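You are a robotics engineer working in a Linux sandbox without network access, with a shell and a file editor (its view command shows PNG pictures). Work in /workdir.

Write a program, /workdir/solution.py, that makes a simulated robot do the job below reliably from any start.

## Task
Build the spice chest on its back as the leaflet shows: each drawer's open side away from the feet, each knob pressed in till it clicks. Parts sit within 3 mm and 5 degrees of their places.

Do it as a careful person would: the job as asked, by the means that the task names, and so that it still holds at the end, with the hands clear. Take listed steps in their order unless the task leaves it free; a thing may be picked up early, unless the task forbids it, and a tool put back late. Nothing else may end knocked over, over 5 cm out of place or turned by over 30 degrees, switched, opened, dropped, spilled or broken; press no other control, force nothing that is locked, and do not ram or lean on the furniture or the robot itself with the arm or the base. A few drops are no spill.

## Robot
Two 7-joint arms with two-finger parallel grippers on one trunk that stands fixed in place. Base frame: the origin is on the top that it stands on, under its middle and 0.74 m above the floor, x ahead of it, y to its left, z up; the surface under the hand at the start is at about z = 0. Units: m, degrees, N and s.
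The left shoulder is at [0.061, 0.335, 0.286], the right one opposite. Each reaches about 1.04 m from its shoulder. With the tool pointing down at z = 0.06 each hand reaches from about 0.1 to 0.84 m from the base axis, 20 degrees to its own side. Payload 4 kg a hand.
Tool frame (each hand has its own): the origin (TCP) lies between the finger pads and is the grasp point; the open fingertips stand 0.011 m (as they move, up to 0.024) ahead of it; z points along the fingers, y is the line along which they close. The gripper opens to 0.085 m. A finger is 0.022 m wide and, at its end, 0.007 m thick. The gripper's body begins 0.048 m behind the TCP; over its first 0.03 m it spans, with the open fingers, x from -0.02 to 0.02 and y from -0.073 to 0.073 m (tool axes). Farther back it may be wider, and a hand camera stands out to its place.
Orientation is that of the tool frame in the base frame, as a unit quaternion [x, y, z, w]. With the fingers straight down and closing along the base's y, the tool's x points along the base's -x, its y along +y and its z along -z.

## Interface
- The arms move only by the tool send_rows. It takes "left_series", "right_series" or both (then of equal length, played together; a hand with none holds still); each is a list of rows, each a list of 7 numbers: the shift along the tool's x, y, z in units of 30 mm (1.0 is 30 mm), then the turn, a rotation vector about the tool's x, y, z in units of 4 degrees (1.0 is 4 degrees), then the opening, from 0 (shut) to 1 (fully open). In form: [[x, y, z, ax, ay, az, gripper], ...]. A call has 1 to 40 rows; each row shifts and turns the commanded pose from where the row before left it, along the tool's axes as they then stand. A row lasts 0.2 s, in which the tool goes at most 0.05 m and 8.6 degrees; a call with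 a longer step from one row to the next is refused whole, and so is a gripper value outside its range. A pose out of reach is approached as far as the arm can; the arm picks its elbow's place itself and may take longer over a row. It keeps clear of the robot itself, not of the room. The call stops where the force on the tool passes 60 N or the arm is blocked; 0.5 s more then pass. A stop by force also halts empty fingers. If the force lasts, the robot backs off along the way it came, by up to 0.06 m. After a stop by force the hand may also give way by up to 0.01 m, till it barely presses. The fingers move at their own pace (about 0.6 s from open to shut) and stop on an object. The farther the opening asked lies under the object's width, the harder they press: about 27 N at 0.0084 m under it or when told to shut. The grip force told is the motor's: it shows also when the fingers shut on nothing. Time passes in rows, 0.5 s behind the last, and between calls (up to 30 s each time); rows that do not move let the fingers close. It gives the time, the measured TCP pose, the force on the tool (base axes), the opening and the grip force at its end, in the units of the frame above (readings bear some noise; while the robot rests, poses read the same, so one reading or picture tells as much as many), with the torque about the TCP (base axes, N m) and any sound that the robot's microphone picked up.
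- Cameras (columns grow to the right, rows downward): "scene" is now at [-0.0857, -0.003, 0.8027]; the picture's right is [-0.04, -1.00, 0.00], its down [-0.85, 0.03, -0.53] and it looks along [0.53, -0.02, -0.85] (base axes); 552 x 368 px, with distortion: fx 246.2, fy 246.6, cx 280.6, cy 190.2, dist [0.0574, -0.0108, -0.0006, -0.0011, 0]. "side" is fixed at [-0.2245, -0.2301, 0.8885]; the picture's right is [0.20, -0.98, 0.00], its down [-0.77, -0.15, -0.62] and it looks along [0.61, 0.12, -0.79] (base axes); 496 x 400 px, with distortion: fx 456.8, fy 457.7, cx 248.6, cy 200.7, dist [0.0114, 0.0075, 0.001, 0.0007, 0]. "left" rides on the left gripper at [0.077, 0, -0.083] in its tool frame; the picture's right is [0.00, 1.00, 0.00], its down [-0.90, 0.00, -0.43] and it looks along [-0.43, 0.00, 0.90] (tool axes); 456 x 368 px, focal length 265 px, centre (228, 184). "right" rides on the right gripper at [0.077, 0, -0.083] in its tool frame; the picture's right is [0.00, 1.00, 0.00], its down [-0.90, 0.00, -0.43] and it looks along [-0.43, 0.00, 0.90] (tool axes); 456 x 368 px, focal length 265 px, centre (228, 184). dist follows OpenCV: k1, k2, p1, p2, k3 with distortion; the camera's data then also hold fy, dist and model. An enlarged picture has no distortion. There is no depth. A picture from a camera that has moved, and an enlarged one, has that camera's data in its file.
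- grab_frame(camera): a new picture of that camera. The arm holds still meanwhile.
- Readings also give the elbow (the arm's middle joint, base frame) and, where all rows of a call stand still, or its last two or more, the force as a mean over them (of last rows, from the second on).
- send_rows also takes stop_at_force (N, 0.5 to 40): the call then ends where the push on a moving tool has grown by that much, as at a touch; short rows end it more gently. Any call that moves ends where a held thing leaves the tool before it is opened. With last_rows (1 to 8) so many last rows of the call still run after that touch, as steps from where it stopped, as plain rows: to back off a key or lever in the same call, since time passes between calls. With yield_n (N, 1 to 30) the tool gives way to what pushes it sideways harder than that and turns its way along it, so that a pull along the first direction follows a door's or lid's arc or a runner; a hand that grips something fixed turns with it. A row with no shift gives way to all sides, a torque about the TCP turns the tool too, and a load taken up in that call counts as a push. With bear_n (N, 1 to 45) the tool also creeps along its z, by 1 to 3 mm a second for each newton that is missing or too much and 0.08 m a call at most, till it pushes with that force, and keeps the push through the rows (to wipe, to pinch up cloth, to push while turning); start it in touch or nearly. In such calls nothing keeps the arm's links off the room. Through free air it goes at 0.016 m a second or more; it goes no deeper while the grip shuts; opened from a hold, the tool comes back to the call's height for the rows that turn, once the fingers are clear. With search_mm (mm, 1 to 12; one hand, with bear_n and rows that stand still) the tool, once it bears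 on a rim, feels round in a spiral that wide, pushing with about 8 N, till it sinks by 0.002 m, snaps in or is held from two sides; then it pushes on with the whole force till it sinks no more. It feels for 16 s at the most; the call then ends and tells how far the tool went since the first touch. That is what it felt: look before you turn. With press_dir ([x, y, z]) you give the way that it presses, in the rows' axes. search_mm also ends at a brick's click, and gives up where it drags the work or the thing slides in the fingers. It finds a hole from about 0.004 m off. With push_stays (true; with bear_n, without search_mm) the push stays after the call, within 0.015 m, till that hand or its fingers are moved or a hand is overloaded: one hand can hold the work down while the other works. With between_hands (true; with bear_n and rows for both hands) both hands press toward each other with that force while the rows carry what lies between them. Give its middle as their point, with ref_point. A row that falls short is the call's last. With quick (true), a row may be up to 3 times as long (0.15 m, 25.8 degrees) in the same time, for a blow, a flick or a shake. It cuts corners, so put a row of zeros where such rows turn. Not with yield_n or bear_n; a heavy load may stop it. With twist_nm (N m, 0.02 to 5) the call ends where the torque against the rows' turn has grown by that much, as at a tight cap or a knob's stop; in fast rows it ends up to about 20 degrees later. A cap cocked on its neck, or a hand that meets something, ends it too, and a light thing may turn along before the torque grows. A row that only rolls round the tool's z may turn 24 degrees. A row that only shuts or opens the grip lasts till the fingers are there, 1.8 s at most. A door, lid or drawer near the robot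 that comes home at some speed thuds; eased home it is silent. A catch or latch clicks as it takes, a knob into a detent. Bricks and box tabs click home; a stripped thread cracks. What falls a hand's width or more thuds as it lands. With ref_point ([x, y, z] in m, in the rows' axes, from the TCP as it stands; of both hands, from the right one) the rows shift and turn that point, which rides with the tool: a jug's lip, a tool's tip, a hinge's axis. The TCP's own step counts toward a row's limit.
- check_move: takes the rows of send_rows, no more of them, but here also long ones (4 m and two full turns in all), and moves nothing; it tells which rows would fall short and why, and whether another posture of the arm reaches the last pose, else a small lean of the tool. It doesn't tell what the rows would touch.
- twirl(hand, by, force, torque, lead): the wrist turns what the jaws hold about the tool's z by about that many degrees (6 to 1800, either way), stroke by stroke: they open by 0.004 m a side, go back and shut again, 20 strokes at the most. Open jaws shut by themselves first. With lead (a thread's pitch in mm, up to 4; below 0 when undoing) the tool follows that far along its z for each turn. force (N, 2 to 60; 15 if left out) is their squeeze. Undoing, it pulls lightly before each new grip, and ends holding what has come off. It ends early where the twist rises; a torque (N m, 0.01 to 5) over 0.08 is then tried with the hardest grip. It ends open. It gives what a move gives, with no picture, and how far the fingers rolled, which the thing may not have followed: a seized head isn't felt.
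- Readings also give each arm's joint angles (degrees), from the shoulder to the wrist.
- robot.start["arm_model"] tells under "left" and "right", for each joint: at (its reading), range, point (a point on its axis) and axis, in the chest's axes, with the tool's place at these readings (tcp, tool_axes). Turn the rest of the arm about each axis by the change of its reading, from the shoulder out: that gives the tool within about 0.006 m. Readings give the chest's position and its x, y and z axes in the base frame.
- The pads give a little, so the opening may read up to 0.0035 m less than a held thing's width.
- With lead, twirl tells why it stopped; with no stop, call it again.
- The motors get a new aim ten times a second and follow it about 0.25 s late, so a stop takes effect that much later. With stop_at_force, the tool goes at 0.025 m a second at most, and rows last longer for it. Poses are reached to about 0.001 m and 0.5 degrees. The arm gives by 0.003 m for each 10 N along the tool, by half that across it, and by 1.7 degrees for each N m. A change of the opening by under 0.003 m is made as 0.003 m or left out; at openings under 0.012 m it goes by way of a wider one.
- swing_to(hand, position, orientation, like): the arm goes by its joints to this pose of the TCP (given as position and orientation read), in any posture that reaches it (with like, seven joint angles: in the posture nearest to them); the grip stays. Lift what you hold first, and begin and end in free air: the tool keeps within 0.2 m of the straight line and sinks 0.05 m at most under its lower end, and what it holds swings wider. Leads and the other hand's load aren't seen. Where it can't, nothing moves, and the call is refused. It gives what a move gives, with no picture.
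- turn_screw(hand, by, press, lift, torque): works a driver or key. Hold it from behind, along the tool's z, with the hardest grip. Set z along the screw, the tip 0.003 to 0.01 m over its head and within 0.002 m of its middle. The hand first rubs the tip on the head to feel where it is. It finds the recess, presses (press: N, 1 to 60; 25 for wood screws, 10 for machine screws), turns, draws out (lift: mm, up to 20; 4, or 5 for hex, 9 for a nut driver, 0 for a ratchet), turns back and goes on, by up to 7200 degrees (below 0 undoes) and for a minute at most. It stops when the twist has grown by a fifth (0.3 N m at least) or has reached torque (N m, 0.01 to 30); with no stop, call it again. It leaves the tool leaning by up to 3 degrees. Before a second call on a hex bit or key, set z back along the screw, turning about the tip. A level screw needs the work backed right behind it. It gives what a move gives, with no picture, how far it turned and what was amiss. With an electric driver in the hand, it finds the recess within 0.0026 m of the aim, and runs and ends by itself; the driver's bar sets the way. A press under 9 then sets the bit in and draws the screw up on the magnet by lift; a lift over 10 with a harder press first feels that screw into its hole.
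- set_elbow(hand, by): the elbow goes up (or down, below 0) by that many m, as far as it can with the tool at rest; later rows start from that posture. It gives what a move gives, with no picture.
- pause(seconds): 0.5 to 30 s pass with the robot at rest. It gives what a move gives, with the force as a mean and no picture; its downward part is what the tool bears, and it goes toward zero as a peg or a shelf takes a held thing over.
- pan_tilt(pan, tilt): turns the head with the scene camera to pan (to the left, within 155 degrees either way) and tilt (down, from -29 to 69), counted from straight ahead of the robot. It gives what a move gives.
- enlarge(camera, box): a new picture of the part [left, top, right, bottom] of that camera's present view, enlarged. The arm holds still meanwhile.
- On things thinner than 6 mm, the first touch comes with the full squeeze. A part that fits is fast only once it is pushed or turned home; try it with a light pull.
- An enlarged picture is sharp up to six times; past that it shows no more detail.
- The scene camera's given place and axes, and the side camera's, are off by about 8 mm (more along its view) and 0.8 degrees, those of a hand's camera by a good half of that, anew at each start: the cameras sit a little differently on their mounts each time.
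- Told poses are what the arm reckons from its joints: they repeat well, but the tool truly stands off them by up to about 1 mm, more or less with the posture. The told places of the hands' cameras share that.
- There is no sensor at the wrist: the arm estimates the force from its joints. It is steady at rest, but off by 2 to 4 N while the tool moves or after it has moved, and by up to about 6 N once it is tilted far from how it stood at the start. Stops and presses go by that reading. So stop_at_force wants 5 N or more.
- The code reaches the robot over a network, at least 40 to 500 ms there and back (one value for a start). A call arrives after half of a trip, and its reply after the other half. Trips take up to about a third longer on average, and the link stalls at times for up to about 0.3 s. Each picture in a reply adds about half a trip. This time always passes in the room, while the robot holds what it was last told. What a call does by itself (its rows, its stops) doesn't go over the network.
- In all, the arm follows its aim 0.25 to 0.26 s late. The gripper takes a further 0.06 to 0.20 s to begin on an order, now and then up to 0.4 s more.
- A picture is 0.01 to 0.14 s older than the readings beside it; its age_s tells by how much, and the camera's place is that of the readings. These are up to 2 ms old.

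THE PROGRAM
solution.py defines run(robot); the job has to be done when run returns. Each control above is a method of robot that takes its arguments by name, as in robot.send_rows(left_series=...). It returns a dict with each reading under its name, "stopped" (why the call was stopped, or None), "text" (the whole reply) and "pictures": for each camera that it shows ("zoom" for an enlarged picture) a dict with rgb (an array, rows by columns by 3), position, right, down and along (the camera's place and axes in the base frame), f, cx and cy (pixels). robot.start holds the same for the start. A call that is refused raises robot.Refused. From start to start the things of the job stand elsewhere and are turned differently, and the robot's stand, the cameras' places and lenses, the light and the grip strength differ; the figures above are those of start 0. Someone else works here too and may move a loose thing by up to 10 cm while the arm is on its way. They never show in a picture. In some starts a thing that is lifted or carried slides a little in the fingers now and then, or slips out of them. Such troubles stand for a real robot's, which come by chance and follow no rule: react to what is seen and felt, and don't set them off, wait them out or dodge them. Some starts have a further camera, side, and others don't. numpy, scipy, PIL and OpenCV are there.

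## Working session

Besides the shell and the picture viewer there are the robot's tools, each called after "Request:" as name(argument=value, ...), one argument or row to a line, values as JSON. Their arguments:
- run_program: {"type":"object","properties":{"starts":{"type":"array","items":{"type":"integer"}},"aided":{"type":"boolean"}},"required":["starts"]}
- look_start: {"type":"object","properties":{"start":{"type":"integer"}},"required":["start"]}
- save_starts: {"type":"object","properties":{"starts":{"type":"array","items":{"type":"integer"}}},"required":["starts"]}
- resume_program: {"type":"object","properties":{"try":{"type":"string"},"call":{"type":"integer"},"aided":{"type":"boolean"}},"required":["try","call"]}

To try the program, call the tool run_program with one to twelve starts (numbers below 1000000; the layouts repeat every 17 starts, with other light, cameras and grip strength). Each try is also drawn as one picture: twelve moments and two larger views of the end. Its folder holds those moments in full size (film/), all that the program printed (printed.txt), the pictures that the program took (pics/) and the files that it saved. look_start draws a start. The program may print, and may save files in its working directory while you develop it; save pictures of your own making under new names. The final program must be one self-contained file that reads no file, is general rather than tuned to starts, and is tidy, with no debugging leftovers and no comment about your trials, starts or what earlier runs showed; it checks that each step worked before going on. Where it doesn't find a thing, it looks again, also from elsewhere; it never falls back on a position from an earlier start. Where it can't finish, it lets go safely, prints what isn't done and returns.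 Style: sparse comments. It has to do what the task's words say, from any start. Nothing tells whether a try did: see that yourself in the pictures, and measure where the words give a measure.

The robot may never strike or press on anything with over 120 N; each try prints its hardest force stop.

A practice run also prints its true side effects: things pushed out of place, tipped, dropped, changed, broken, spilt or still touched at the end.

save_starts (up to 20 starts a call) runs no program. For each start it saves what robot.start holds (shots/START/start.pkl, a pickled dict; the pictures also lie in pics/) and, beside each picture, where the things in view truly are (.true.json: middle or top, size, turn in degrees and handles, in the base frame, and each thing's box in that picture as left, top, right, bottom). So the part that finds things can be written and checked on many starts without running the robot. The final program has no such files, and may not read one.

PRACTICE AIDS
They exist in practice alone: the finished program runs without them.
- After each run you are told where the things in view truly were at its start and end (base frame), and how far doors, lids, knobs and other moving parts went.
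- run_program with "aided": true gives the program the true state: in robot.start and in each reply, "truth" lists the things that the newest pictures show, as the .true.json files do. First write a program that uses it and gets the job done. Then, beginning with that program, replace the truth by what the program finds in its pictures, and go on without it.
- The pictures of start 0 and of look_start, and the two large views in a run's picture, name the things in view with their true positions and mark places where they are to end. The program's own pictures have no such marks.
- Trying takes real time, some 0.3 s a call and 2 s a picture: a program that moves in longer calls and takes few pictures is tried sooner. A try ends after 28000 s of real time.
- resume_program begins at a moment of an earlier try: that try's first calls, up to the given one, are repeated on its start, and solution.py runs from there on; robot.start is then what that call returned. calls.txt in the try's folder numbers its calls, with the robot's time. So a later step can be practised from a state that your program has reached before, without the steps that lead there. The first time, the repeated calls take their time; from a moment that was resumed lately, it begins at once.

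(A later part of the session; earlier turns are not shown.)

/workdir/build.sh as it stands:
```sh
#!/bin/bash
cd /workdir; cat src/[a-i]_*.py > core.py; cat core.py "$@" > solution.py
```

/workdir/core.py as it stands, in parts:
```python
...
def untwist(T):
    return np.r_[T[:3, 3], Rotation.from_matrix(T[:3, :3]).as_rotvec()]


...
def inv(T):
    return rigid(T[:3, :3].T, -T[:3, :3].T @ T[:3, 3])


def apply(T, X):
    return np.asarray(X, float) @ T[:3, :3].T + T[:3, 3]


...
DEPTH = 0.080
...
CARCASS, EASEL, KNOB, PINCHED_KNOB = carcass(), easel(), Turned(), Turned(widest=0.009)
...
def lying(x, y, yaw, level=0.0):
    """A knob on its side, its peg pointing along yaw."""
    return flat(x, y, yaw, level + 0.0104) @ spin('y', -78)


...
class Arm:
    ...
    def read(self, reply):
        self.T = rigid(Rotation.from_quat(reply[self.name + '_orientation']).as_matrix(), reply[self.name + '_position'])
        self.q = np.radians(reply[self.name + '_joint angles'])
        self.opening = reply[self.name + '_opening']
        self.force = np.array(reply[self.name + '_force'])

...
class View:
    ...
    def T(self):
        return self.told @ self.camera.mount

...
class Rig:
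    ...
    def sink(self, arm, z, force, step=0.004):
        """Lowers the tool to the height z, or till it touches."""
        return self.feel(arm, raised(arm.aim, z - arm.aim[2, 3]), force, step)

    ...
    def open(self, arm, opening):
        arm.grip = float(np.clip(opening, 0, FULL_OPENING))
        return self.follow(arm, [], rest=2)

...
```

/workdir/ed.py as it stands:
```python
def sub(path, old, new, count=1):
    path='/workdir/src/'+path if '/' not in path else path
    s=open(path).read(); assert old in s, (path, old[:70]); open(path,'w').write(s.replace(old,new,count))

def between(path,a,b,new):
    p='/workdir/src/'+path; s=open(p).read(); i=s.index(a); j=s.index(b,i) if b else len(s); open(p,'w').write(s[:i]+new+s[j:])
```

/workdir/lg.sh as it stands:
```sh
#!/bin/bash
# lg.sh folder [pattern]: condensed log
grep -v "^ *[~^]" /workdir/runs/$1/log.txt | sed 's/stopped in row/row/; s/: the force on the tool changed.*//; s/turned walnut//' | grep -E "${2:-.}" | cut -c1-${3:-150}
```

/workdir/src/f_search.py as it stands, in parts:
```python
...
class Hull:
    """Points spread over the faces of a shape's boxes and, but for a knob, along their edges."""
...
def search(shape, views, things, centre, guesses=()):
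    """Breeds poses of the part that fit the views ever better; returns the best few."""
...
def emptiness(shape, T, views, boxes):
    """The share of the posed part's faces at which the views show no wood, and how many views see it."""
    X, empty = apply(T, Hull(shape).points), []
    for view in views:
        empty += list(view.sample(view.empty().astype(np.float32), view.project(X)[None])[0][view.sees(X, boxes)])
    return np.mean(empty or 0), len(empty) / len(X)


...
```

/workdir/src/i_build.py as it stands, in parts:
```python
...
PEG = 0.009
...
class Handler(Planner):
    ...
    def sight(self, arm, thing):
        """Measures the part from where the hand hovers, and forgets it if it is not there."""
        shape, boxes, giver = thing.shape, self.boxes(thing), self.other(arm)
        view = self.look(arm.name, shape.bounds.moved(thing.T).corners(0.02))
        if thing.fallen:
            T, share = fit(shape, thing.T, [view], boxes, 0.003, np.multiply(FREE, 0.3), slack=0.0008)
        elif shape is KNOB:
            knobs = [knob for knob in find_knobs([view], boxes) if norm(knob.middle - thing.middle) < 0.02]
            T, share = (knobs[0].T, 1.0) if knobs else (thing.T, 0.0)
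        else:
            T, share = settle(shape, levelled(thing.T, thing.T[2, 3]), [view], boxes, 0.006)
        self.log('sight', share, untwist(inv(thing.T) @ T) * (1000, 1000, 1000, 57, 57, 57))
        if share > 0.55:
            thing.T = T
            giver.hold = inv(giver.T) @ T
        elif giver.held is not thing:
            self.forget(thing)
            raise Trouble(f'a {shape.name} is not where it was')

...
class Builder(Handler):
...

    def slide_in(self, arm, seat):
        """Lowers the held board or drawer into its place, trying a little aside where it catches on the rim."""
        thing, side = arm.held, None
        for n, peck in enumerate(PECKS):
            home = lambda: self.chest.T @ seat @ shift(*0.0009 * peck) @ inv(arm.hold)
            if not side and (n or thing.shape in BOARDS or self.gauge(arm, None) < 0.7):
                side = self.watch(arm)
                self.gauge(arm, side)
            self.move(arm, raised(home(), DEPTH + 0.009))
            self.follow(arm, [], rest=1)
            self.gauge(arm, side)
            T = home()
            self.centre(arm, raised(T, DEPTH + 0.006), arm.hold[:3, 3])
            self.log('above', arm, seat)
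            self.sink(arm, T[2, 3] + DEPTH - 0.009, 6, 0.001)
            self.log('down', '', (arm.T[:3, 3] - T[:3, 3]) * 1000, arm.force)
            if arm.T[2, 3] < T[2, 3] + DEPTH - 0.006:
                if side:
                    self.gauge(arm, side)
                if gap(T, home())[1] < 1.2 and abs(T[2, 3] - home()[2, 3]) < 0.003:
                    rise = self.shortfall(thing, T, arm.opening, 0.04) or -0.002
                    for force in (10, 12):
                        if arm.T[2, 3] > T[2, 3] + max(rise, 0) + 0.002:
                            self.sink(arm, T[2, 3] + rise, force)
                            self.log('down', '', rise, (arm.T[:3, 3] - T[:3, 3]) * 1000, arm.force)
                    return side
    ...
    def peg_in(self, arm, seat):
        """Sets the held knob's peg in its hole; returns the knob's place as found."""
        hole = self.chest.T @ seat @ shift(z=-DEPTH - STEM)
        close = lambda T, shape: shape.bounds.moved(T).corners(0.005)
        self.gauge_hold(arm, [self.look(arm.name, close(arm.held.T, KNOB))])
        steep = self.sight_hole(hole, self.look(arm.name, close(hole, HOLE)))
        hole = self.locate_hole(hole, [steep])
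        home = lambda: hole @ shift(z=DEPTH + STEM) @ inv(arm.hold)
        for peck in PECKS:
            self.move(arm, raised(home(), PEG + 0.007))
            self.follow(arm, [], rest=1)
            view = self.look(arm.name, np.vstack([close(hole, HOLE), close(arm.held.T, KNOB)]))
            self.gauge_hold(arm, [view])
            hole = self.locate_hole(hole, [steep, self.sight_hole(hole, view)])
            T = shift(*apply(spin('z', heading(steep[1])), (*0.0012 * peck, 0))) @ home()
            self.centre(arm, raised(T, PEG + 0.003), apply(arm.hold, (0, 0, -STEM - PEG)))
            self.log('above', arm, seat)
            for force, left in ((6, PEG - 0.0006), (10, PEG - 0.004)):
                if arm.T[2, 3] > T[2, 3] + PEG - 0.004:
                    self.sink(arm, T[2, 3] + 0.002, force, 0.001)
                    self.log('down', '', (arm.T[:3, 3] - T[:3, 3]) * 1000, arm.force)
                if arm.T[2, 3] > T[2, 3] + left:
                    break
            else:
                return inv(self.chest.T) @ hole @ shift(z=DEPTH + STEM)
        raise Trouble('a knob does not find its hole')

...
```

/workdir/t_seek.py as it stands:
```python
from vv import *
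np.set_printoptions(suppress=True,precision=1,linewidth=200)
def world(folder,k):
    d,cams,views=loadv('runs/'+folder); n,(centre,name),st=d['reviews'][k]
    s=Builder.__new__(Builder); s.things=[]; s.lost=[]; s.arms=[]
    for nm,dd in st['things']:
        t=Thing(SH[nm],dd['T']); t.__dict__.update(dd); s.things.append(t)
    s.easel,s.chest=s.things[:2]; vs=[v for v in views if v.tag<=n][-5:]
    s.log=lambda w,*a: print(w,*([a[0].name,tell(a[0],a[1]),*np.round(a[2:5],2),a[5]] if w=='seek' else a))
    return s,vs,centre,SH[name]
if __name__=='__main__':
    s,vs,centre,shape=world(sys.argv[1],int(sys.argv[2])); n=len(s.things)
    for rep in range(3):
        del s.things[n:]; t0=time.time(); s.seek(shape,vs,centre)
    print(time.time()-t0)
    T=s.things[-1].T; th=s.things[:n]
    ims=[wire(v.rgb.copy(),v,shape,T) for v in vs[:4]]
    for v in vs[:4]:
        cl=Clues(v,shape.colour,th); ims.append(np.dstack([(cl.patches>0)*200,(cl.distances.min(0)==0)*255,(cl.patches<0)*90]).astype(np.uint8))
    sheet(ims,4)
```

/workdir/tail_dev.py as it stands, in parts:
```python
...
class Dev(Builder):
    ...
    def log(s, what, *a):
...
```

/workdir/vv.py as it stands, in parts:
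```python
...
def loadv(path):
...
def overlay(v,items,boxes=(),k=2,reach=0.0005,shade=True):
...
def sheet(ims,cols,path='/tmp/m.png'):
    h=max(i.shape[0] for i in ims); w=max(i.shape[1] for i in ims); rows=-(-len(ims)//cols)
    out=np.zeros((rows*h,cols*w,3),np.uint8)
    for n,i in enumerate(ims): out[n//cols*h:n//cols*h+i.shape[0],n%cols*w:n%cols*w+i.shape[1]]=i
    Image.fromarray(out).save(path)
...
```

View /tmp/m.png

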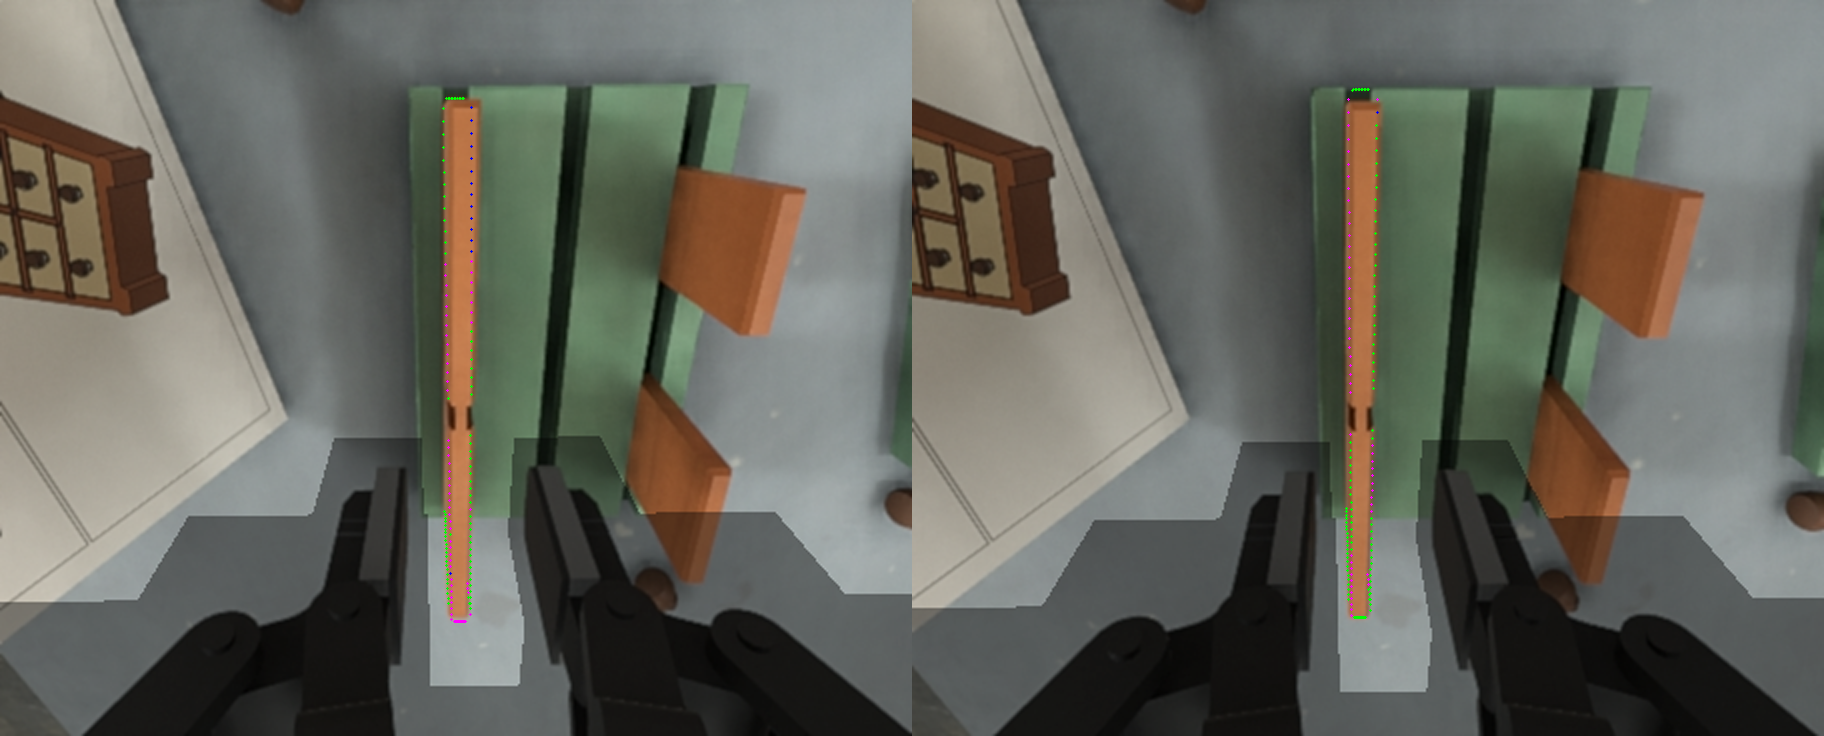

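```bash
cd /workdir; python3 - <<'E'
from ed import *
sub('f_search.py','''    X, empty = apply(T, Hull(shape).points), []
''','''    hull, empty = Hull(shape), []
    X = apply(T, hull.points - 0.003 * hull.normals)
''')
sub('i_build.py','''        self.log('sight', share, untwist(inv(thing.T) @ T) * (1000, 1000, 1000, 57, 57, 57))
        if share > 0.55:''','''        empty = emptiness(shape, T, [view], boxes)[0]
        self.log('sight', share, empty, untwist(inv(thing.T) @ T) * (1000, 1000, 1000, 57, 57, 57))
        if share > 0.45 + empty:''')
sub('i_build.py','''            self.sink(arm, T[2, 3] + DEPTH - 0.009, 6, 0.001)
            self.log('down', '', (arm.T[:3, 3] - T[:3, 3]) * 1000, arm.force)
            if arm.T[2, 3] < T[2, 3] + DEPTH - 0.006:
''','''            if self.enter(arm, T[2, 3] + DEPTH, 0.002, 0.009):
''')
sub('i_build.py','''    def slide_in(self, arm, seat):''','''    def enter(self, arm, level, bevel, depth):
        """Sinks by depth below the level at which the part meets the rim, pushing harder once the bevel leads it."""
        for force in (6, 11):
            self.sink(arm, level - depth, force, 0.001)
            self.log('down', '', (arm.T[2, 3] - level) * 1000, arm.force)
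            if not 0.65 * depth > level - arm.T[2, 3] > bevel:
                break
        return level - arm.T[2, 3] > 0.6 * depth

    def slide_in(self, arm, seat):''')
between('i_build.py','''            for force, left in ((6, PEG''','''                return inv(self.chest.T) @ hole''','''            if self.enter(arm, T[2, 3] + PEG, 0.0006, 0.007):
''')
E
rm dev_last; ./build.sh tail_dev.py; cat > br.sh <<'E'
#!/bin/bash
# br.sh folder: only the notable lines
python3 - "$@" <<'P'
import sys,re
for f in sys.argv[1:]:
    L=open(f'/workdir/runs/{f}/log.txt').read().split('\n'); print('==',f); pecks=0; out=[]
    for l in L:
        m=re.match(r'\[(\d+) (\d+)s\] (\w+) ?(.*)',l)
        if not m:
            if l.strip() and not l.startswith(('  call','calib')) and not re.match(r' *[~^]',l): print(l[:170])
            elif re.search('thud|pop|blocked|60 N|REFUSED|fell short',l): print(l[:120])
            continue
        n,t,w,r=m.groups(); nums=[float(x) for x in re.findall(r'-?\d+\.?\d*(?:e-?\d+)?',r)]
        show=w in('TROUBLE','review','seek') or w=='plan' and ('stopover' in r or 'meeting' in r or ' 1.0 ' not in r+' ' )
        show|= w=='hold' and (nums[1]<.62 or max(map(abs,nums[2:5]))>3.5) or w=='chest' and nums[0]<.7 or w=='home' and (nums[0]<.65 or max(map(abs,nums[1:4]))>1.7) or w=='sight' and (nums[0]<.6 or nums[1]>.1 or max(map(abs,nums[2:4]))>4) or w=='hole' and nums[0]<.8 or w=='retrace' and ('False' in r or nums[0]<.5) or w=='thumb' and 'snap' not in r
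        if w=='step': step=r; pecks=0
        if w=='near': last=r
        if w=='down': pecks+=1
        if w=='step' or w=='done': pass
        if w=='down' and 'step' in dir():
            z=nums[0]
            if '[' not in r.split(' [')[0] and len(nums)==4 and z>(-4.2 if int(step)>8 else -5.4): show=True
        if show: print(f'{n}/{step if "step" in dir() else ""}',w,r[:150])
    print('last',[l for l in L if l.startswith('[')][-1][:80])
P
E
chmod +x br.sh
```

```text
(no output)
```

Request:
run_program(
  starts=[2,4,7,8],
  aided=true,
)

```text
start 2: the program ran to its end; ended at 1658 s after 692 calls; force stops 0; side effects: none; picture: runs/021_start2/film.png
truly, at the start (base frame, m): spice chest carcass middle [0.207, 0.16, 0.047], turned 7.0 degrees; single groove shelf middle [0.435, 0.497, 0.046], turned -82.0 degrees; double groove shelf middle [0.477, 0.502, 0.046], turned -82.0 degrees; wide divider middle [0.387, 0.536, 0.046], turned -82.0 degrees; narrow divider middle [0.399, 0.447, 0.046], turned -82.0 degrees; long drawer box middle [0.175, -0.058, 0.04], turned -104.0 degrees; deep drawer box middle [0.41, 0.113, 0.04], turned 93.0 degrees; deep drawer box middle [0.288, -0.04, 0.04], turned -69.0 degrees; shallow drawer box middle [0.438, -0.05, 0.04], turned 11.0 degrees; shallow drawer box middle [0.375, -0.21, 0.04], turned -78.0 degrees; turned walnut knob middle [0.157, 0.543, 0.008], turned 94.0 degrees; turned walnut knob middle [0.239, 0.361, 0.008], turned -5.0 degrees; turned walnut knob middle [0.385, 0.303, 0.008], turned -56.0 degrees; turned walnut knob middle [0.105, 0.511, 0.008], turned 74.0 degrees; turned walnut knob middle [0.122, 0.423, 0.008], turned -37.0 degrees; turned walnut knob middle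 [0.377, 0.357, 0.008], turned 131.0 degrees
truly, at the end (base frame, m): spice chest carcass middle [0.207, 0.16, 0.047], turned 7.0 degrees; single groove shelf middle [0.209, 0.147, 0.046], turned 7.0 degrees; double groove shelf middle [0.202, 0.198, 0.046], turned 7.0 degrees; wide divider middle [0.206, 0.173, 0.046], turned 97.0 degrees; narrow divider middle [0.199, 0.22, 0.046], turned -82.0 degrees; long drawer box middle [0.213, 0.117, 0.046], turned 7.0 degrees; deep drawer box middle [0.249, 0.177, 0.046], turned 7.0 degrees; deep drawer box middle [0.163, 0.167, 0.046], turned 7.0 degrees; shallow drawer box middle [0.156, 0.215, 0.046], turned 7.0 degrees; shallow drawer box middle [0.242, 0.226, 0.046], turned 8.0 degrees; turned walnut knob middle [0.157, 0.543, 0.008], turned 94.0 degrees; turned walnut knob middle [0.169, 0.112, 0.093], turned -82.0 degrees; turned walnut knob middle [0.256, 0.123, 0.093], turned 37.0 degrees; turned walnut knob middle [0.117, 0.399, 0.016], turned -61.0 degrees; turned walnut knob middle [0.163, 0.167, 0.093], turned -68.0 degrees; turned walnut knob middle [0.249, 0.177, 0.093], turned -54.0 degrees
)[None], spots)])[0]
            ~~~~~~~~~~~~~~~~~~~~~~~~~~~~~~~~~~~~~~~~~~~~~~~~~~~~~~~~~~~~~~~~~~~~~~~~~~~~~~~~~~~~~~~~~~~~~~~~~~~~~~~~~~~~~~~~~~~~~~^^^
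TypeError: 'int' object is not subscriptable

clock 1657.6 calls 691 pictures 125

start 4: the program ran to its end; ended at 2180 s after 937 calls; force stops 0; side effects: none; picture: runs/021_start4/film.png
truly, at the start (base frame, m): spice chest carcass middle [0.296, 0.23, 0.047], turned -90.0 degrees; single groove shelf middle [0.321, 0.496, 0.046], turned -92.0 degrees; double groove shelf middle [0.363, 0.494, 0.046], turned -92.0 degrees; wide divider middle [0.281, 0.542, 0.046], turned -92.0 degrees; narrow divider middle [0.277, 0.453, 0.046], turned -92.0 degrees; long drawer box middle [0.135, 0.012, 0.04], turned -72.0 degrees; deep drawer box middle [0.296, 0.003, 0.04], turned -23.0 degrees; deep drawer box middle [0.51, 0.034, 0.04], turned 14.0 degrees; shallow drawer box middle [0.444, 0.18, 0.04], turned -111.0 degrees; shallow drawer box middle [0.522, -0.121, 0.04], turned 31.0 degrees; turned walnut knob middle [0.187, 0.632, 0.008], turned -50.0 degrees; turned walnut knob middle [0.437, 0.445, 0.008], turned 98.0 degrees; turned walnut knob middle [0.176, 0.312, 0.008], turned -45.0 degrees; turned walnut knob middle [0.094, 0.397, 0.008], turned -158.0 degrees; turned walnut knob middle [0.124, 0.511, 0.008], turned 171.0 degrees; turned walnut knob middle [0.121, 0.593, 0.008], turned 121.0 degrees
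truly, at the end (base frame, m): spice chest carcass middle [0.296, 0.23, 0.047], turned -90.0 degrees; single groove shelf middle [0.283, 0.23, 0.046], turned -90.0 degrees; double groove shelf middle [0.335, 0.23, 0.046], turned -90.0 degrees; wide divider middle [0.309, 0.23, 0.046], turned 0.0 degrees; narrow divider middle [0.357, 0.23, 0.046], turned 0.0 degrees; long drawer box middle [0.253, 0.23, 0.046], turned -90.0 degrees; deep drawer box middle [0.309, 0.274, 0.046], turned -90.0 degrees; deep drawer box middle [0.309, 0.186, 0.046], turned -90.0 degrees; shallow drawer box middle [0.357, 0.273, 0.046], turned -90.0 degrees; shallow drawer box middle [0.357, 0.186, 0.046], turned -90.0 degrees; turned walnut knob middle [0.357, 0.273, 0.093], turned -30.0 degrees; turned walnut knob middle [0.253, 0.186, 0.093], turned -1.0 degrees; turned walnut knob middle [0.176, 0.312, 0.008], turned -45.0 degrees; turned walnut knob middle [0.253, 0.273, 0.093], turned -30.0 degrees; turned walnut knob middle [0.309, 0.274, 0.093], turned -30.0 degrees; turned walnut knob middle [0.309, 0.186, 0.093], turned -45.0 degrees
e 2222, in install
    raise Trouble(f'a {shape.name} is not in its place' + ''.join(f': {last}' for last in troubles[-1:]))
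<run_path>.Trouble: a knob is not in its place: a knob is not where it was

clock 2180.3 calls 934 pictures 177

start 7: the program ran to its end; ended at 1299 s after 571 calls; force stops 0; side effects: none; picture: runs/021_start7/film.png
truly, at the start (base frame, m): spice chest carcass middle [0.314, -0.033, 0.047], turned -96.0 degrees; single groove shelf middle [0.343, 0.199, 0.046], turned -80.0 degrees; double groove shelf middle [0.384, 0.207, 0.046], turned -80.0 degrees; wide divider middle [0.293, 0.237, 0.046], turned -80.0 degrees; narrow divider middle [0.309, 0.148, 0.046], turned -80.0 degrees; long drawer box middle [0.511, -0.359, 0.04], turned 116.0 degrees; deep drawer box middle [0.2, -0.193, 0.04], turned 14.0 degrees; deep drawer box middle [0.365, -0.196, 0.04], turned 11.0 degrees; shallow drawer box middle [0.39, -0.315, 0.04], turned -95.0 degrees; shallow drawer box middle [0.322, -0.405, 0.04], turned 98.0 degrees; turned walnut knob middle [0.133, 0.302, 0.008], turned 130.0 degrees; turned walnut knob middle [0.479, 0.132, 0.008], turned -10.0 degrees; turned walnut knob middle [0.104, 0.015, 0.008], turned 158.0 degrees; turned walnut knob middle [0.446, 0.163, 0.008], turned -177.0 degrees; turned walnut knob middle [0.149, 0.228, 0.008], turned 68.0 degrees; turned walnut knob middle [0.106, 0.193, 0.008], turned -154.0 degrees
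truly, at the end (base frame, m): spice chest carcass middle [0.314, -0.033, 0.047], turned -96.0 degrees; single groove shelf middle [0.301, -0.032, 0.046], turned -96.0 degrees; double groove shelf middle [0.353, -0.038, 0.046], turned -96.0 degrees; wide divider middle [0.327, -0.035, 0.046], turned -6.0 degrees; narrow divider middle [0.375, -0.039, 0.046], turned -5.0 degrees; long drawer box middle [0.272, -0.029, 0.046], turned -96.0 degrees; deep drawer box middle [0.323, -0.078, 0.046], turned -96.0 degrees; deep drawer box middle [0.332, 0.008, 0.046], turned -96.0 degrees; shallow drawer box middle [0.379, 0.004, 0.046], turned -96.0 degrees; shallow drawer box middle [0.37, -0.082, 0.046], turned -96.0 degrees; turned walnut knob middle [0.37, -0.082, 0.093], turned 24.0 degrees; turned walnut knob middle [0.267, -0.072, 0.093], turned -80.0 degrees; turned walnut knob middle [0.276, 0.014, 0.093], turned 41.0 degrees; turned walnut knob middle [0.332, 0.008, 0.093], turned -66.0 degrees; turned walnut knob middle [0.379, 0.004, 0.093], turned 3.0 degrees; turned walnut knob middle [0.323, -0.078, 0.093], turned -66.0 degrees
clock 1299.3 calls 571 pictures 110

start 8: the program ran to its end; ended at 1235 s after 651 calls; force stops 0; side effects: none; picture: runs/021_start8/film.png
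truly, at the start (base frame, m): spice chest carcass middle [0.296, -0.07, 0.047], turned -90.0 degrees; single groove shelf middle [0.329, 0.237, 0.046], turned -85.0 degrees; double groove shelf middle [0.371, 0.24, 0.046], turned -85.0 degrees; wide divider middle [0.283, 0.278, 0.046], turned -85.0 degrees; narrow divider middle [0.291, 0.188, 0.046], turned -85.0 degrees; long drawer box middle [0.058, -0.167, 0.04], turned -138.0 degrees; deep drawer box middle [0.28, -0.252, 0.04], turned -86.0 degrees; deep drawer box middle [0.44, -0.365, 0.04], turned -32.0 degrees; shallow drawer box middle [0.451, 0.017, 0.04], turned 107.0 degrees; shallow drawer box middle [0.465, -0.103, 0.04], turned -92.0 degrees; turned walnut knob middle [0.421, 0.106, 0.008], turned -130.0 degrees; turned walnut knob middle [0.427, 0.242, 0.008], turned -152.0 degrees; turned walnut knob middle [0.227, 0.31, 0.008], turned 53.0 degrees; turned walnut knob middle [0.187, 0.298, 0.008], turned -143.0 degrees; turned walnut knob middle [0.085, -0.018, 0.008], turned -135.0 degrees; turned walnut knob middle [0.158, 0.003, 0.008], turned 68.0 degrees
truly, at the end (base frame, m): spice chest carcass middle [0.295, -0.071, 0.047], turned -90.0 degrees; single groove shelf middle [0.282, -0.072, 0.046], turned -90.0 degrees; double groove shelf middle [0.333, -0.072, 0.046], turned -90.0 degrees; wide divider middle [0.308, -0.072, 0.046], turned 0.0 degrees; narrow divider middle [0.355, -0.071, 0.046], turned 1.0 degrees; long drawer box middle [0.252, -0.071, 0.046], turned -90.0 degrees; deep drawer box middle [0.307, -0.029, 0.046], turned -90.0 degrees; deep drawer box middle [0.308, -0.115, 0.046], turned -90.0 degrees; shallow drawer box middle [0.356, -0.028, 0.046], turned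 -90.0 degrees; shallow drawer box middle [0.355, -0.115, 0.046], turned -90.0 degrees; turned walnut knob middle [0.307, -0.029, 0.093], turned -30.0 degrees; turned walnut knob middle [0.308, -0.115, 0.093], turned -106.0 degrees; turned walnut knob middle [0.356, -0.028, 0.093], turned -60.0 degrees; turned walnut knob middle [0.355, -0.115, 0.093], turned -30.0 degrees; turned walnut knob middle [0.252, -0.115, 0.093], turned -74.0 degrees; turned walnut knob middle [0.252, -0.028, 0.093], turned -75.0 degrees
clock 1235.0 calls 651 pictures 141
```

```bash
cd /workdir; ./br.sh 021_start2 021_start4 021_start7 021_start8 | cut -c1-170 | awk 'NR<=140'
```

```text
== 021_start2
64/0 TROUBLE a single groove shelf slipped out of the left hand lost [('single groove shelf', ([434.0, 498.0, 122.0], -82, 0))]
80/0 review [0.43 0.5  0.12] single groove shelf lost [('single groove shelf', ([434.0, 498.0, 122.0], -82, 0))] ('single groove shelf', [0.435, 0.498, 0.046], -8
80/0 seek single groove shelf ([435.0, 499.0, 45.0], -82, 0) 0.8705 0.0 3.5294 [1290.18 1288.15 1269.36 1262.58 1261.23 1251.61]
160/2 hold 2 0.7764 [-2.3  -0.01 -4.67 -0.    0.9  -0.02] 0.5391
  call 188 send_rows heard: thud stopped in row 5 (left hand): the held thing left the tool
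188/3 TROUBLE a narrow divider slipped out of the left hand lost [('narrow divider', ([395.0, 417.0, 197.0], 86, 2))]
203/3 review [0.4  0.42 0.2 ] narrow divider lost [('narrow divider', ([395.0, 417.0, 197.0], 86, 2))] ('narrow divider', [0.442, 0.512, 0.024], -24.0, 90)
203/3 seek narrow divider ([442.0, 514.0, 24.0], 156, 90) 0.8941 0.0 5.0 [1344.93 1344.76 1342.39 1325.49 1320.99 1319.15]
203/3 plan narrow divider left 6.3239 1.0 stopover 
327/6 TROUBLE a deep drawer slipped out of the right hand lost [('deep drawer', ([411.0, 114.0, 134.0], 93, 0))]
347/6 review [0.41 0.11 0.13] deep drawer lost [('deep drawer', ([411.0, 114.0, 134.0], 93, 0))] ('deep drawer box', [0.41, 0.023, 0.039], -122.0, 90) ('deep drawe
347/6 seek deep drawer ([411.0, 24.0, 38.0], -71, 90) 0.7673 0.0 5.0 [1343.73 1308.01 1286.35 1272.19 1234.6  1233.32]
347/6 plan deep drawer left 5.35 1.0 stopover 
385/6 home 0.7752 [-0.15  0.15 -1.81 -0.01 -0.35  0.18]
439/9 plan knob right 4.0 1.0 stopover 
483/10 plan knob left 4.0 1.0 stopover 
530/11 plan knob left 5.3333 1.0 stopover 
REFUSED swing_to it found no way there; nothing moved
620/13 TROUBLE the right arm finds no way
691/13 review [0.12 0.43 0.02] knob lost [('knob', ([118.0, 434.0, 20.0], 74, 61))] ('turned walnut knob', [0.157, 0.543, 0.008], 94.0, 78) ('turned walnut knob', [
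Traceback (most recent call last):
  File "solution.py", line 2307, in run
    b.build()
  File "solution.py", line 2226, in build
    self.finish(0)
  File "solution.py", line 2259, in finish
    def finish(s, first, last=None): return super().finish(first, int(setting('dev_last', 99)))
  File "solution.py", line 2232, in finish
    self.install(shape, seat)
  File "solution.py", line 2214, in install
    self.hunt(shape, lambda: self.loose(shape) and not (self.lost and self.missing(shape)))
  File "solution.py", line 1549, in hunt
    self.review(lead, shape)
  File "solution.py", line 1518, in review
    self.seek(KNOB, views, centre)
  File "solution.py", line 1483, in seek
    poses, scores = search(shape, views, self.things, centre, guesses)
  File "solution.py", line 1272, in search
    votes = sum(each.patches[v, u] * seen for each in clues for _, v, u, _, seen in [each.look_up(inv(each.view.T)[None], spots)])[0]
TypeError: 'int' object is not subscriptable
last [691 1658s] review [0.12 0.43 0.02] knob lost [('knob', ([118.0, 434.0, 20.0], 7
== 021_start4
184/3 hold 2 0.7701 [-0.54 -0.23 -5.34  0.    0.73  0.1 ] 0.5741
323/8 chest 0.6712 [296.76 229.98   0.03] -89.996
334/9 plan knob right 6.5 0.5 stopover 
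339/9 sight 0.0 0.0 [0. 0. 0. 0. 0. 0.]
339/9 TROUBLE a knob is not where it was lost [('knob', ([177.0, 312.0, 9.0], 11, 79))]
357/9 hold 1 1.0 [ 0.99  0.52  5.06 -0.16 -1.75 -0.  ] 0.3696
374/10 plan knob left 4.0 1.0 stopover 
378/10 sight 0.0 1.0 [0. 0. 0. 0. 0. 0.]
378/10 TROUBLE a knob is not where it was lost [('knob', ([177.0, 312.0, 9.0], 11, 79)), ('knob', ([298.0, 45.0, 9.0], -49, 79))]
380/10 plan knob left 4.0 1.0 stopover 
385/10 sight 0.0 1.0 [0. 0. 0. 0. 0. 0.]
385/10 TROUBLE a knob is not where it was lost [('knob', ([177.0, 312.0, 9.0], 11, 79)), ('knob', ([298.0, 45.0, 9.0], -49, 79)), ('knob', ([486.0, 246.0, 9.0], 17, 
387/10 plan knob left 5.2856 1.0 stopover 
392/10 sight 0.0 0.0 [0. 0. 0. 0. 0. 0.]
392/10 TROUBLE a knob is not where it was lost [('knob', ([177.0, 312.0, 9.0], 11, 79)), ('knob', ([298.0, 45.0, 9.0], -49, 79)), ('knob', ([486.0, 246.0, 9.0], 17, 
394/10 plan knob left 4.0 1.0 stopover 
399/10 sight 1.0 0.0 [-2.08 13.71  7.1  -1.52  1.94  0.38]
399/10 plan knob left 4.0 1.0 stopover 
431/10 hold 1 1.0 [ 0.42  0.09  4.52 -1.44 -2.08 -0.04] 0.3967
438/10 down -2.1972 [3.6 3.6 0. ]
484/12 sight 0.0 1.0 [0. 0. 0. 0. 0. 0.]
484/12 TROUBLE a knob is not where it was lost [('knob', ([177.0, 312.0, 9.0], 11, 79)), ('knob', ([298.0, 45.0, 9.0], -49, 79)), ('knob', ([486.0, 246.0, 9.0], 17, 
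506/12 review [ 0.52 -0.09  0.01] knob lost [('knob', ([177.0, 312.0, 9.0], 11, 79)), ('knob', ([298.0, 45.0, 9.0], -49, 79)), ('knob', ([486.0, 246.0, 9.0], 17, 80
506/12 seek knob ([628.0, 55.0, 160.0], -62, 52) 0.3862 0.4945 2.0 [26.58 26.29 26.26 25.49 25.46 25.27]
522/12 review [0.44 0.44 0.01] knob lost [('knob', ([177.0, 312.0, 9.0], 11, 79)), ('knob', ([298.0, 45.0, 9.0], -49, 79)), ('knob', ([486.0, 246.0, 9.0], 17, 80)),
581/14 plan knob right 5.3333 1.0 stopover 
588/14 sight 0.0 0.4118 [0. 0. 0. 0. 0. 0.]
588/14 TROUBLE a knob is not where it was lost [('knob', ([105.0, -416.0, 9.0], -111, 78))]
604/14 review [ 0.11 -0.42  0.01] knob lost [('knob', ([105.0, -416.0, 9.0], -111, 78))] ('turned walnut knob', [0.357, 0.273, 0.093], -30.0, 0) ('turned walnut kno
604/14 seek knob ([84.0, -299.0, 94.0], 28, 89) 0.2073 1.0 0.1471 [0. 0. 0. 0. 0. 0.]
624/14 review [ 0.52 -0.4   0.02] knob lost [('knob', ([105.0, -416.0, 9.0], -111, 78))] ('turned walnut knob', [0.357, 0.273, 0.093], -30.0, 0) ('turned walnut kno
624/14 seek knob ([638.0, -531.0, 192.0], 173, 19) 0.3764 0.0129 1.8235 [255.1   55.35  55.09   0.     0.     0.  ]
638/14 review [ 0.24 -0.4   0.02] knob lost [('knob', ([105.0, -416.0, 9.0], -111, 78))] ('turned walnut knob', [0.357, 0.273, 0.093], -30.0, 0) ('turned walnut kno
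638/14 seek knob ([401.0, -492.0, 91.0], -174, 21) 0.3585 0.514 3.4118 [11.08  0.    0.    0.    0.    0.  ]
654/14 plan knob right 5.3333 0.15 stopover 
REFUSED swing_to it found no way there; nothing moved
658/14 sight 0.0 0.0 [0. 0. 0. 0. 0. 0.]
658/14 TROUBLE a knob is not where it was lost [('knob', ([105.0, -416.0, 9.0], -111, 78)), ('knob', ([177.0, 312.0, 9.0], 13, 77))]
684/14 review [0.18 0.31 0.01] knob lost [('knob', ([105.0, -416.0, 9.0], -111, 78)), ('knob', ([177.0, 312.0, 9.0], 13, 77))] ('turned walnut knob', [0.357, 0.273,
684/14 plan knob right 5.3333 0.15 stopover 
692/14 sight 0.0 0.0 [0. 0. 0. 0. 0. 0.]
692/14 TROUBLE a knob is not where it was lost [('knob', ([177.0, 312.0, 9.0], 2, 79))]
718/14 review [0.18 0.31 0.01] knob lost [('knob', ([177.0, 312.0, 9.0], 2, 79))] ('turned walnut knob', [0.357, 0.273, 0.093], -30.0, 0) ('turned walnut knob', [0.
718/14 plan knob right 5.3333 0.15 stopover 
726/14 sight 0.0 0.0 [0. 0. 0. 0. 0. 0.]
726/14 TROUBLE a knob is not where it was lost [('knob', ([177.0, 313.0, 9.0], 1, 79))]
752/14 review [0.18 0.31 0.01] knob lost [('knob', ([177.0, 313.0, 9.0], 1, 79))] ('turned walnut knob', [0.357, 0.273, 0.093], -30.0, 0) ('turned walnut knob', [0.
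752/14 plan knob right 5.3333 0.15 stopover 
760/14 sight 0.0 0.0 [0. 0. 0. 0. 0. 0.]
760/14 TROUBLE a knob is not where it was lost [('knob', ([176.0, 313.0, 9.0], 7, 78))]
786/14 review [0.18 0.31 0.01] knob lost [('knob', ([176.0, 313.0, 9.0], 7, 78))] ('turned walnut knob', [0.357, 0.273, 0.093], -30.0, 0) ('turned walnut knob', [0.
786/14 plan knob right 5.3333 0.15 stopover 
794/14 sight 0.0 0.0 [0. 0. 0. 0. 0. 0.]
794/14 TROUBLE a knob is not where it was lost [('knob', ([176.0, 312.0, 9.0], 1, 79))]
820/14 review [0.18 0.31 0.01] knob lost [('knob', ([176.0, 312.0, 9.0], 1, 79))] ('turned walnut knob', [0.357, 0.273, 0.093], -30.0, 0) ('turned walnut knob', [0.
820/14 plan knob right 5.3333 0.15 stopover 
828/14 sight 0.0 0.0 [0. 0. 0. 0. 0. 0.]
828/14 TROUBLE a knob is not where it was lost [('knob', ([176.0, 313.0, 9.0], 3, 79))]
854/14 review [0.18 0.31 0.01] knob lost [('knob', ([176.0, 313.0, 9.0], 3, 79))] ('turned walnut knob', [0.357, 0.273, 0.093], -30.0, 0) ('turned walnut knob', [0.
854/14 plan knob right 5.3333 0.15 stopover 
REFUSED swing_to it found no way there; nothing moved
861/14 sight 0.0 0.0 [0. 0. 0. 0. 0. 0.]
861/14 TROUBLE a knob is not where it was lost [('knob', ([177.0, 312.0, 9.0], 3, 78))]
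886/14 review [0.18 0.31 0.01] knob lost [('knob', ([177.0, 312.0, 9.0], 3, 78))] ('turned walnut knob', [0.357, 0.273, 0.093], -30.0, 0) ('turned walnut knob', [0.
886/14 plan knob right 5.3333 0.15 stopover 
894/14 sight 0.0 0.0 [0. 0. 0. 0. 0. 0.]
894/14 TROUBLE a knob is not where it was lost [('knob', ([177.0, 313.0, 9.0], 5, 79))]
920/14 review [0.18 0.31 0.01] knob lost [('knob', ([177.0, 313.0, 9.0], 5, 79))] ('turned walnut knob', [0.357, 0.273, 0.093], -30.0, 0) ('turned walnut knob', [0.
920/14 plan knob right 5.3333 0.15 stopover 
REFUSED swing_to it found no way there; nothing moved
927/14 sight 0.0 0.0 [0. 0. 0. 0. 0. 0.]
927/14 TROUBLE a knob is not where it was lost [('knob', ([176.0, 312.0, 9.0], 4, 78))]
Traceback (most recent call last):
  File "solution.py", line 2307, in run
    b.build()
  File "solution.py", line 2226, in build
    self.finish(0)
  File "solution.py", line 2259, in finish
    def finish(s, first, last=None): return super().finish(first, int(setting('dev_last', 99)))
  File "solution.py", line 2232, in finish
    self.install(shape, seat)
  File "solution.py", line 2222, in install
    raise Trouble(f'a {shape.name} is not in its place' + ''.join(f': {last}' for last in troubles[-1:]))
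<run_path>.Trouble: a knob is not in its place: a knob is not where it was
last [927 2173s] TROUBLE a knob is not where it was lost [('knob', ([176.0, 312.0, 9.
== 021_start7
278/7 chest 0.6741 [314.56 -32.34   0.03] -95.8456
316/9 plan knob right 4.0 1.0 stopover 
359/10 plan knob right 4.0 1.0 stopover 
435/12 plan knob right 4.0 1.0 stopover 
490/13 plan knob right 5.8126 1.0 stopover 
last [569 1288s] done turned walnut knob [ 0.92  0.31 -8.46] -15.0 0
== 021_start8
155/2 down -4.8557 [0.  1.5 1.2]
156/2 down -5.2557 [-1.1 -0.2  7.9]
168/2 down -4.2193 [-0.3  1.6  1.7]
169/2 down -4.5193 [-0.8  1.4  1.9]
```

```bash
cd /workdir; ./lg.sh 021_start8 | sed -n '/step 2/,/step 3/p' | grep -vE "chest|push" | cut -c1-110; ./lg.sh 021_start2 | sed -n '/step 13/,$p' | grep -vE "chest|push" | head -20 | cut -c1-150; tail -n +600 runs/021_start2/calls.txt | cut -c1-110 | head -45; cat > t_b.py <<'E'
from t_seek import *
d,cams,views=loadv('runs/021_start4'); ims=[]
for tag in (339,658,692):
    v=[v for v in views if v.tag==tag][0]
    ims+=[overlay(v,[(KNOB,lying(.177,.312,5))],[],reach=0.001,k=1)]
sheet(ims,3)
E
python3 t_b.py
```

```text
[129 280s] step 2
[129 280s] plan wide divider right 0.0 1.0  
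[135 301s] sight 0.9744 0.0 [-1.6  -1.2  -0.05 -0.   -0.   -0.21]
[136 303s] near 0 [ 0.42  0.21 -0.45] [-0.15 -0.17  0.07]
[138 307s] grip 0.0081 0.008 [-0.31  0.1  -0.15 -0.09  0.23  0.07]
[145 323s] hold 2 0.6887 [ 0.32  0.   -1.23  0.02 -0.11  0.23] 0.6887
[149 326s] hold 2 0.6357 [-0.03  0.14 -0.17  0.1  -0.06 -0.02] 0.6357
[153 332s] near 3 [ 0.33 -0.3   0.56] [ 0.01 -0.04 -0.14]
[154 332s] above wide divider [  0.6  -1.  126. ] 0.0 0
  call 155 send_rows row 15 (right hand)
[155 335s] down -4.8557 [0.  1.5 1.2]
[156 337s] down -5.2557 [-1.1 -0.2  7.9]
[161 340s] hold 2 0.686 [-0.63 -0.33  0.45  0.1   0.21 -0.01] 0.686
[165 343s] hold 2 0.6429 [ 0.07  0.11  0.2   0.04 -0.01 -0.24] 0.6429
[166 345s] near 0 [ 0.17  0.02 -0.48] [-0.02  0.04  0.3 ]
[167 345s] above wide divider [ -0.4   0.  127. ] 0.0 0
  call 168 send_rows row 16 (right hand)
[168 349s] down -4.2193 [-0.3  1.6  1.7]
  call 169 send_rows row 5 (right hand)
[169 351s] down -4.5193 [-0.8  1.4  1.9]
[173 353s] hold 2 0.6856 [-0.2   0.32  0.02  0.03  0.08  0.13] 0.6856
[177 356s] hold 2 0.6226 [-0.19 -0.13 -0.09 -0.02 -0.03 -0.14] 0.6226
[178 359s] near 0 [-0.53 -0.09  0.08] [-0.15 -0.02 -0.23]
[179 359s] above wide divider [  0.6  -1.  127. ] 0.0 0
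  call 180 send_rows row 15 (right hand)
[180 362s] down -4.4751 [0.1 0.5 1.2]
[181 364s] down -4.9751 [-1.1 -0.9  9.5]
[186 367s] hold 2 0.6679 [ 0.37 -0.02 -0.55  0.01  0.05  0.2 ] 0.6679
[190 370s] hold 2 0.6528 [-0.01  0.21  0.48 -0.03 -0.04 -0.12] 0.6528
[191 372s] near 0 [-0.25 -0.15 -0.29] [-0.13 -0.01  0.2 ]
[192 372s] above wide divider [ -1.4   0.  127. ] 0.0 0
[193 376s] down -8.5145 [-0.4 -0.1  0.5]
[195 376s] hold 2 0.6047 [-0.12 -0.17 -0.01 -0.   -0.1   0.09] 0.6047
[196 382s] down -0.002 [-0.33  0.55 -0.71] [-1.4  0.2  6.2]
[200 385s] home 0.7901 [-0.23 -0.71 -0.05  0.03  0.3   0.01]
[201 385s] done wide divider [ 0.6  0.  40. ] 0.0 0
[201 385s] step 3
[605 1510s] step 13
[605 1510s] plan knob right 0.0 1.0  
REFUSED swing_to it found no way there; nothing moved
[613 1546s] sight 1.0 0.0 [ 0.02  1.56 -0.59  0.07  0.09 -0.08]
[614 1548s] near 0 [ 0.2  0.3 -0.1] [-0.16 -0.21 -0.18]
[616 1552s] grip 0.0192 0.02 [ 0.73 -0.33  0.01 -0.16 -0.21 -0.18]
[620 1561s] TROUBLE the right arm finds no way
[691 1658s] review [0.12 0.43 0.02] knob lost [('knob', ([118.0, 434.0, 20.0], 74, 61))] (' knob', [0.157, 0.543, 0.008], 94.0, 78) ('turned walnut kn
Traceback (most recent call last):
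  File "solution.py", line 2307, in run
    b.build()
  File "solution.py", line 2226, in build
    self.finish(0)
  File "solution.py", line 2259, in finish
    def finish(s, first, last=None): return super().finish(first, int(setting('dev_last', 99)))
  File "solution.py", line 2232, in finish
    self.install(shape, seat)
  File "solution.py", line 2214, in install
    self.hunt(shape, lambda: self.loose(shape) and not (self.lost and self.missing(shape)))
  File "solution.py", line 1549, in hunt
600 1501.1 s send_rows
601 1502.4 s send_rows
602 1503.7 s send_rows
603 1508.2 s send_rows
604 1509.9 s send_rows
605 1510.3 s grab_frame
606 1518.7 s send_rows
607 1521.6 s swing_to
608 1530.8 s send_rows
609 1539.7 s send_rows
610 1541.6 s send_rows
611 1544.6 s send_rows
612 1545.7 s send_rows
613 1546.1 s enlarge
614 1547.8 s send_rows
615 1550.5 s send_rows
616 1552.2 s send_rows
617 1553.9 s send_rows
618 1557.9 s send_rows
619 1559.5 s send_rows
620 1561.0 s send_rows
621 1562.3 s send_rows
622 1564.2 s send_rows
623 1565.5 s send_rows
624 1567.0 s send_rows
625 1568.9 s send_rows
626 1570.4 s send_rows
627 1571.9 s send_rows
628 1573.8 s send_rows
629 1575.3 s send_rows
630 1576.7 s send_rows
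631 1585.6 s send_rows
632 1587.5 s send_rows
633 1589.0 s send_rows
634 1591.7 s send_rows
635 1592.7 s send_rows
636 1593.8 s send_rows
637 1594.9 s send_rows
638 1596.0 s send_rows
639 1597.1 s send_rows
640 1598.6 s send_rows
641 1599.7 s send_rows
642 1600.8 s send_rows
643 1601.8 s send_rows
644 1603.2 s send_rows
```

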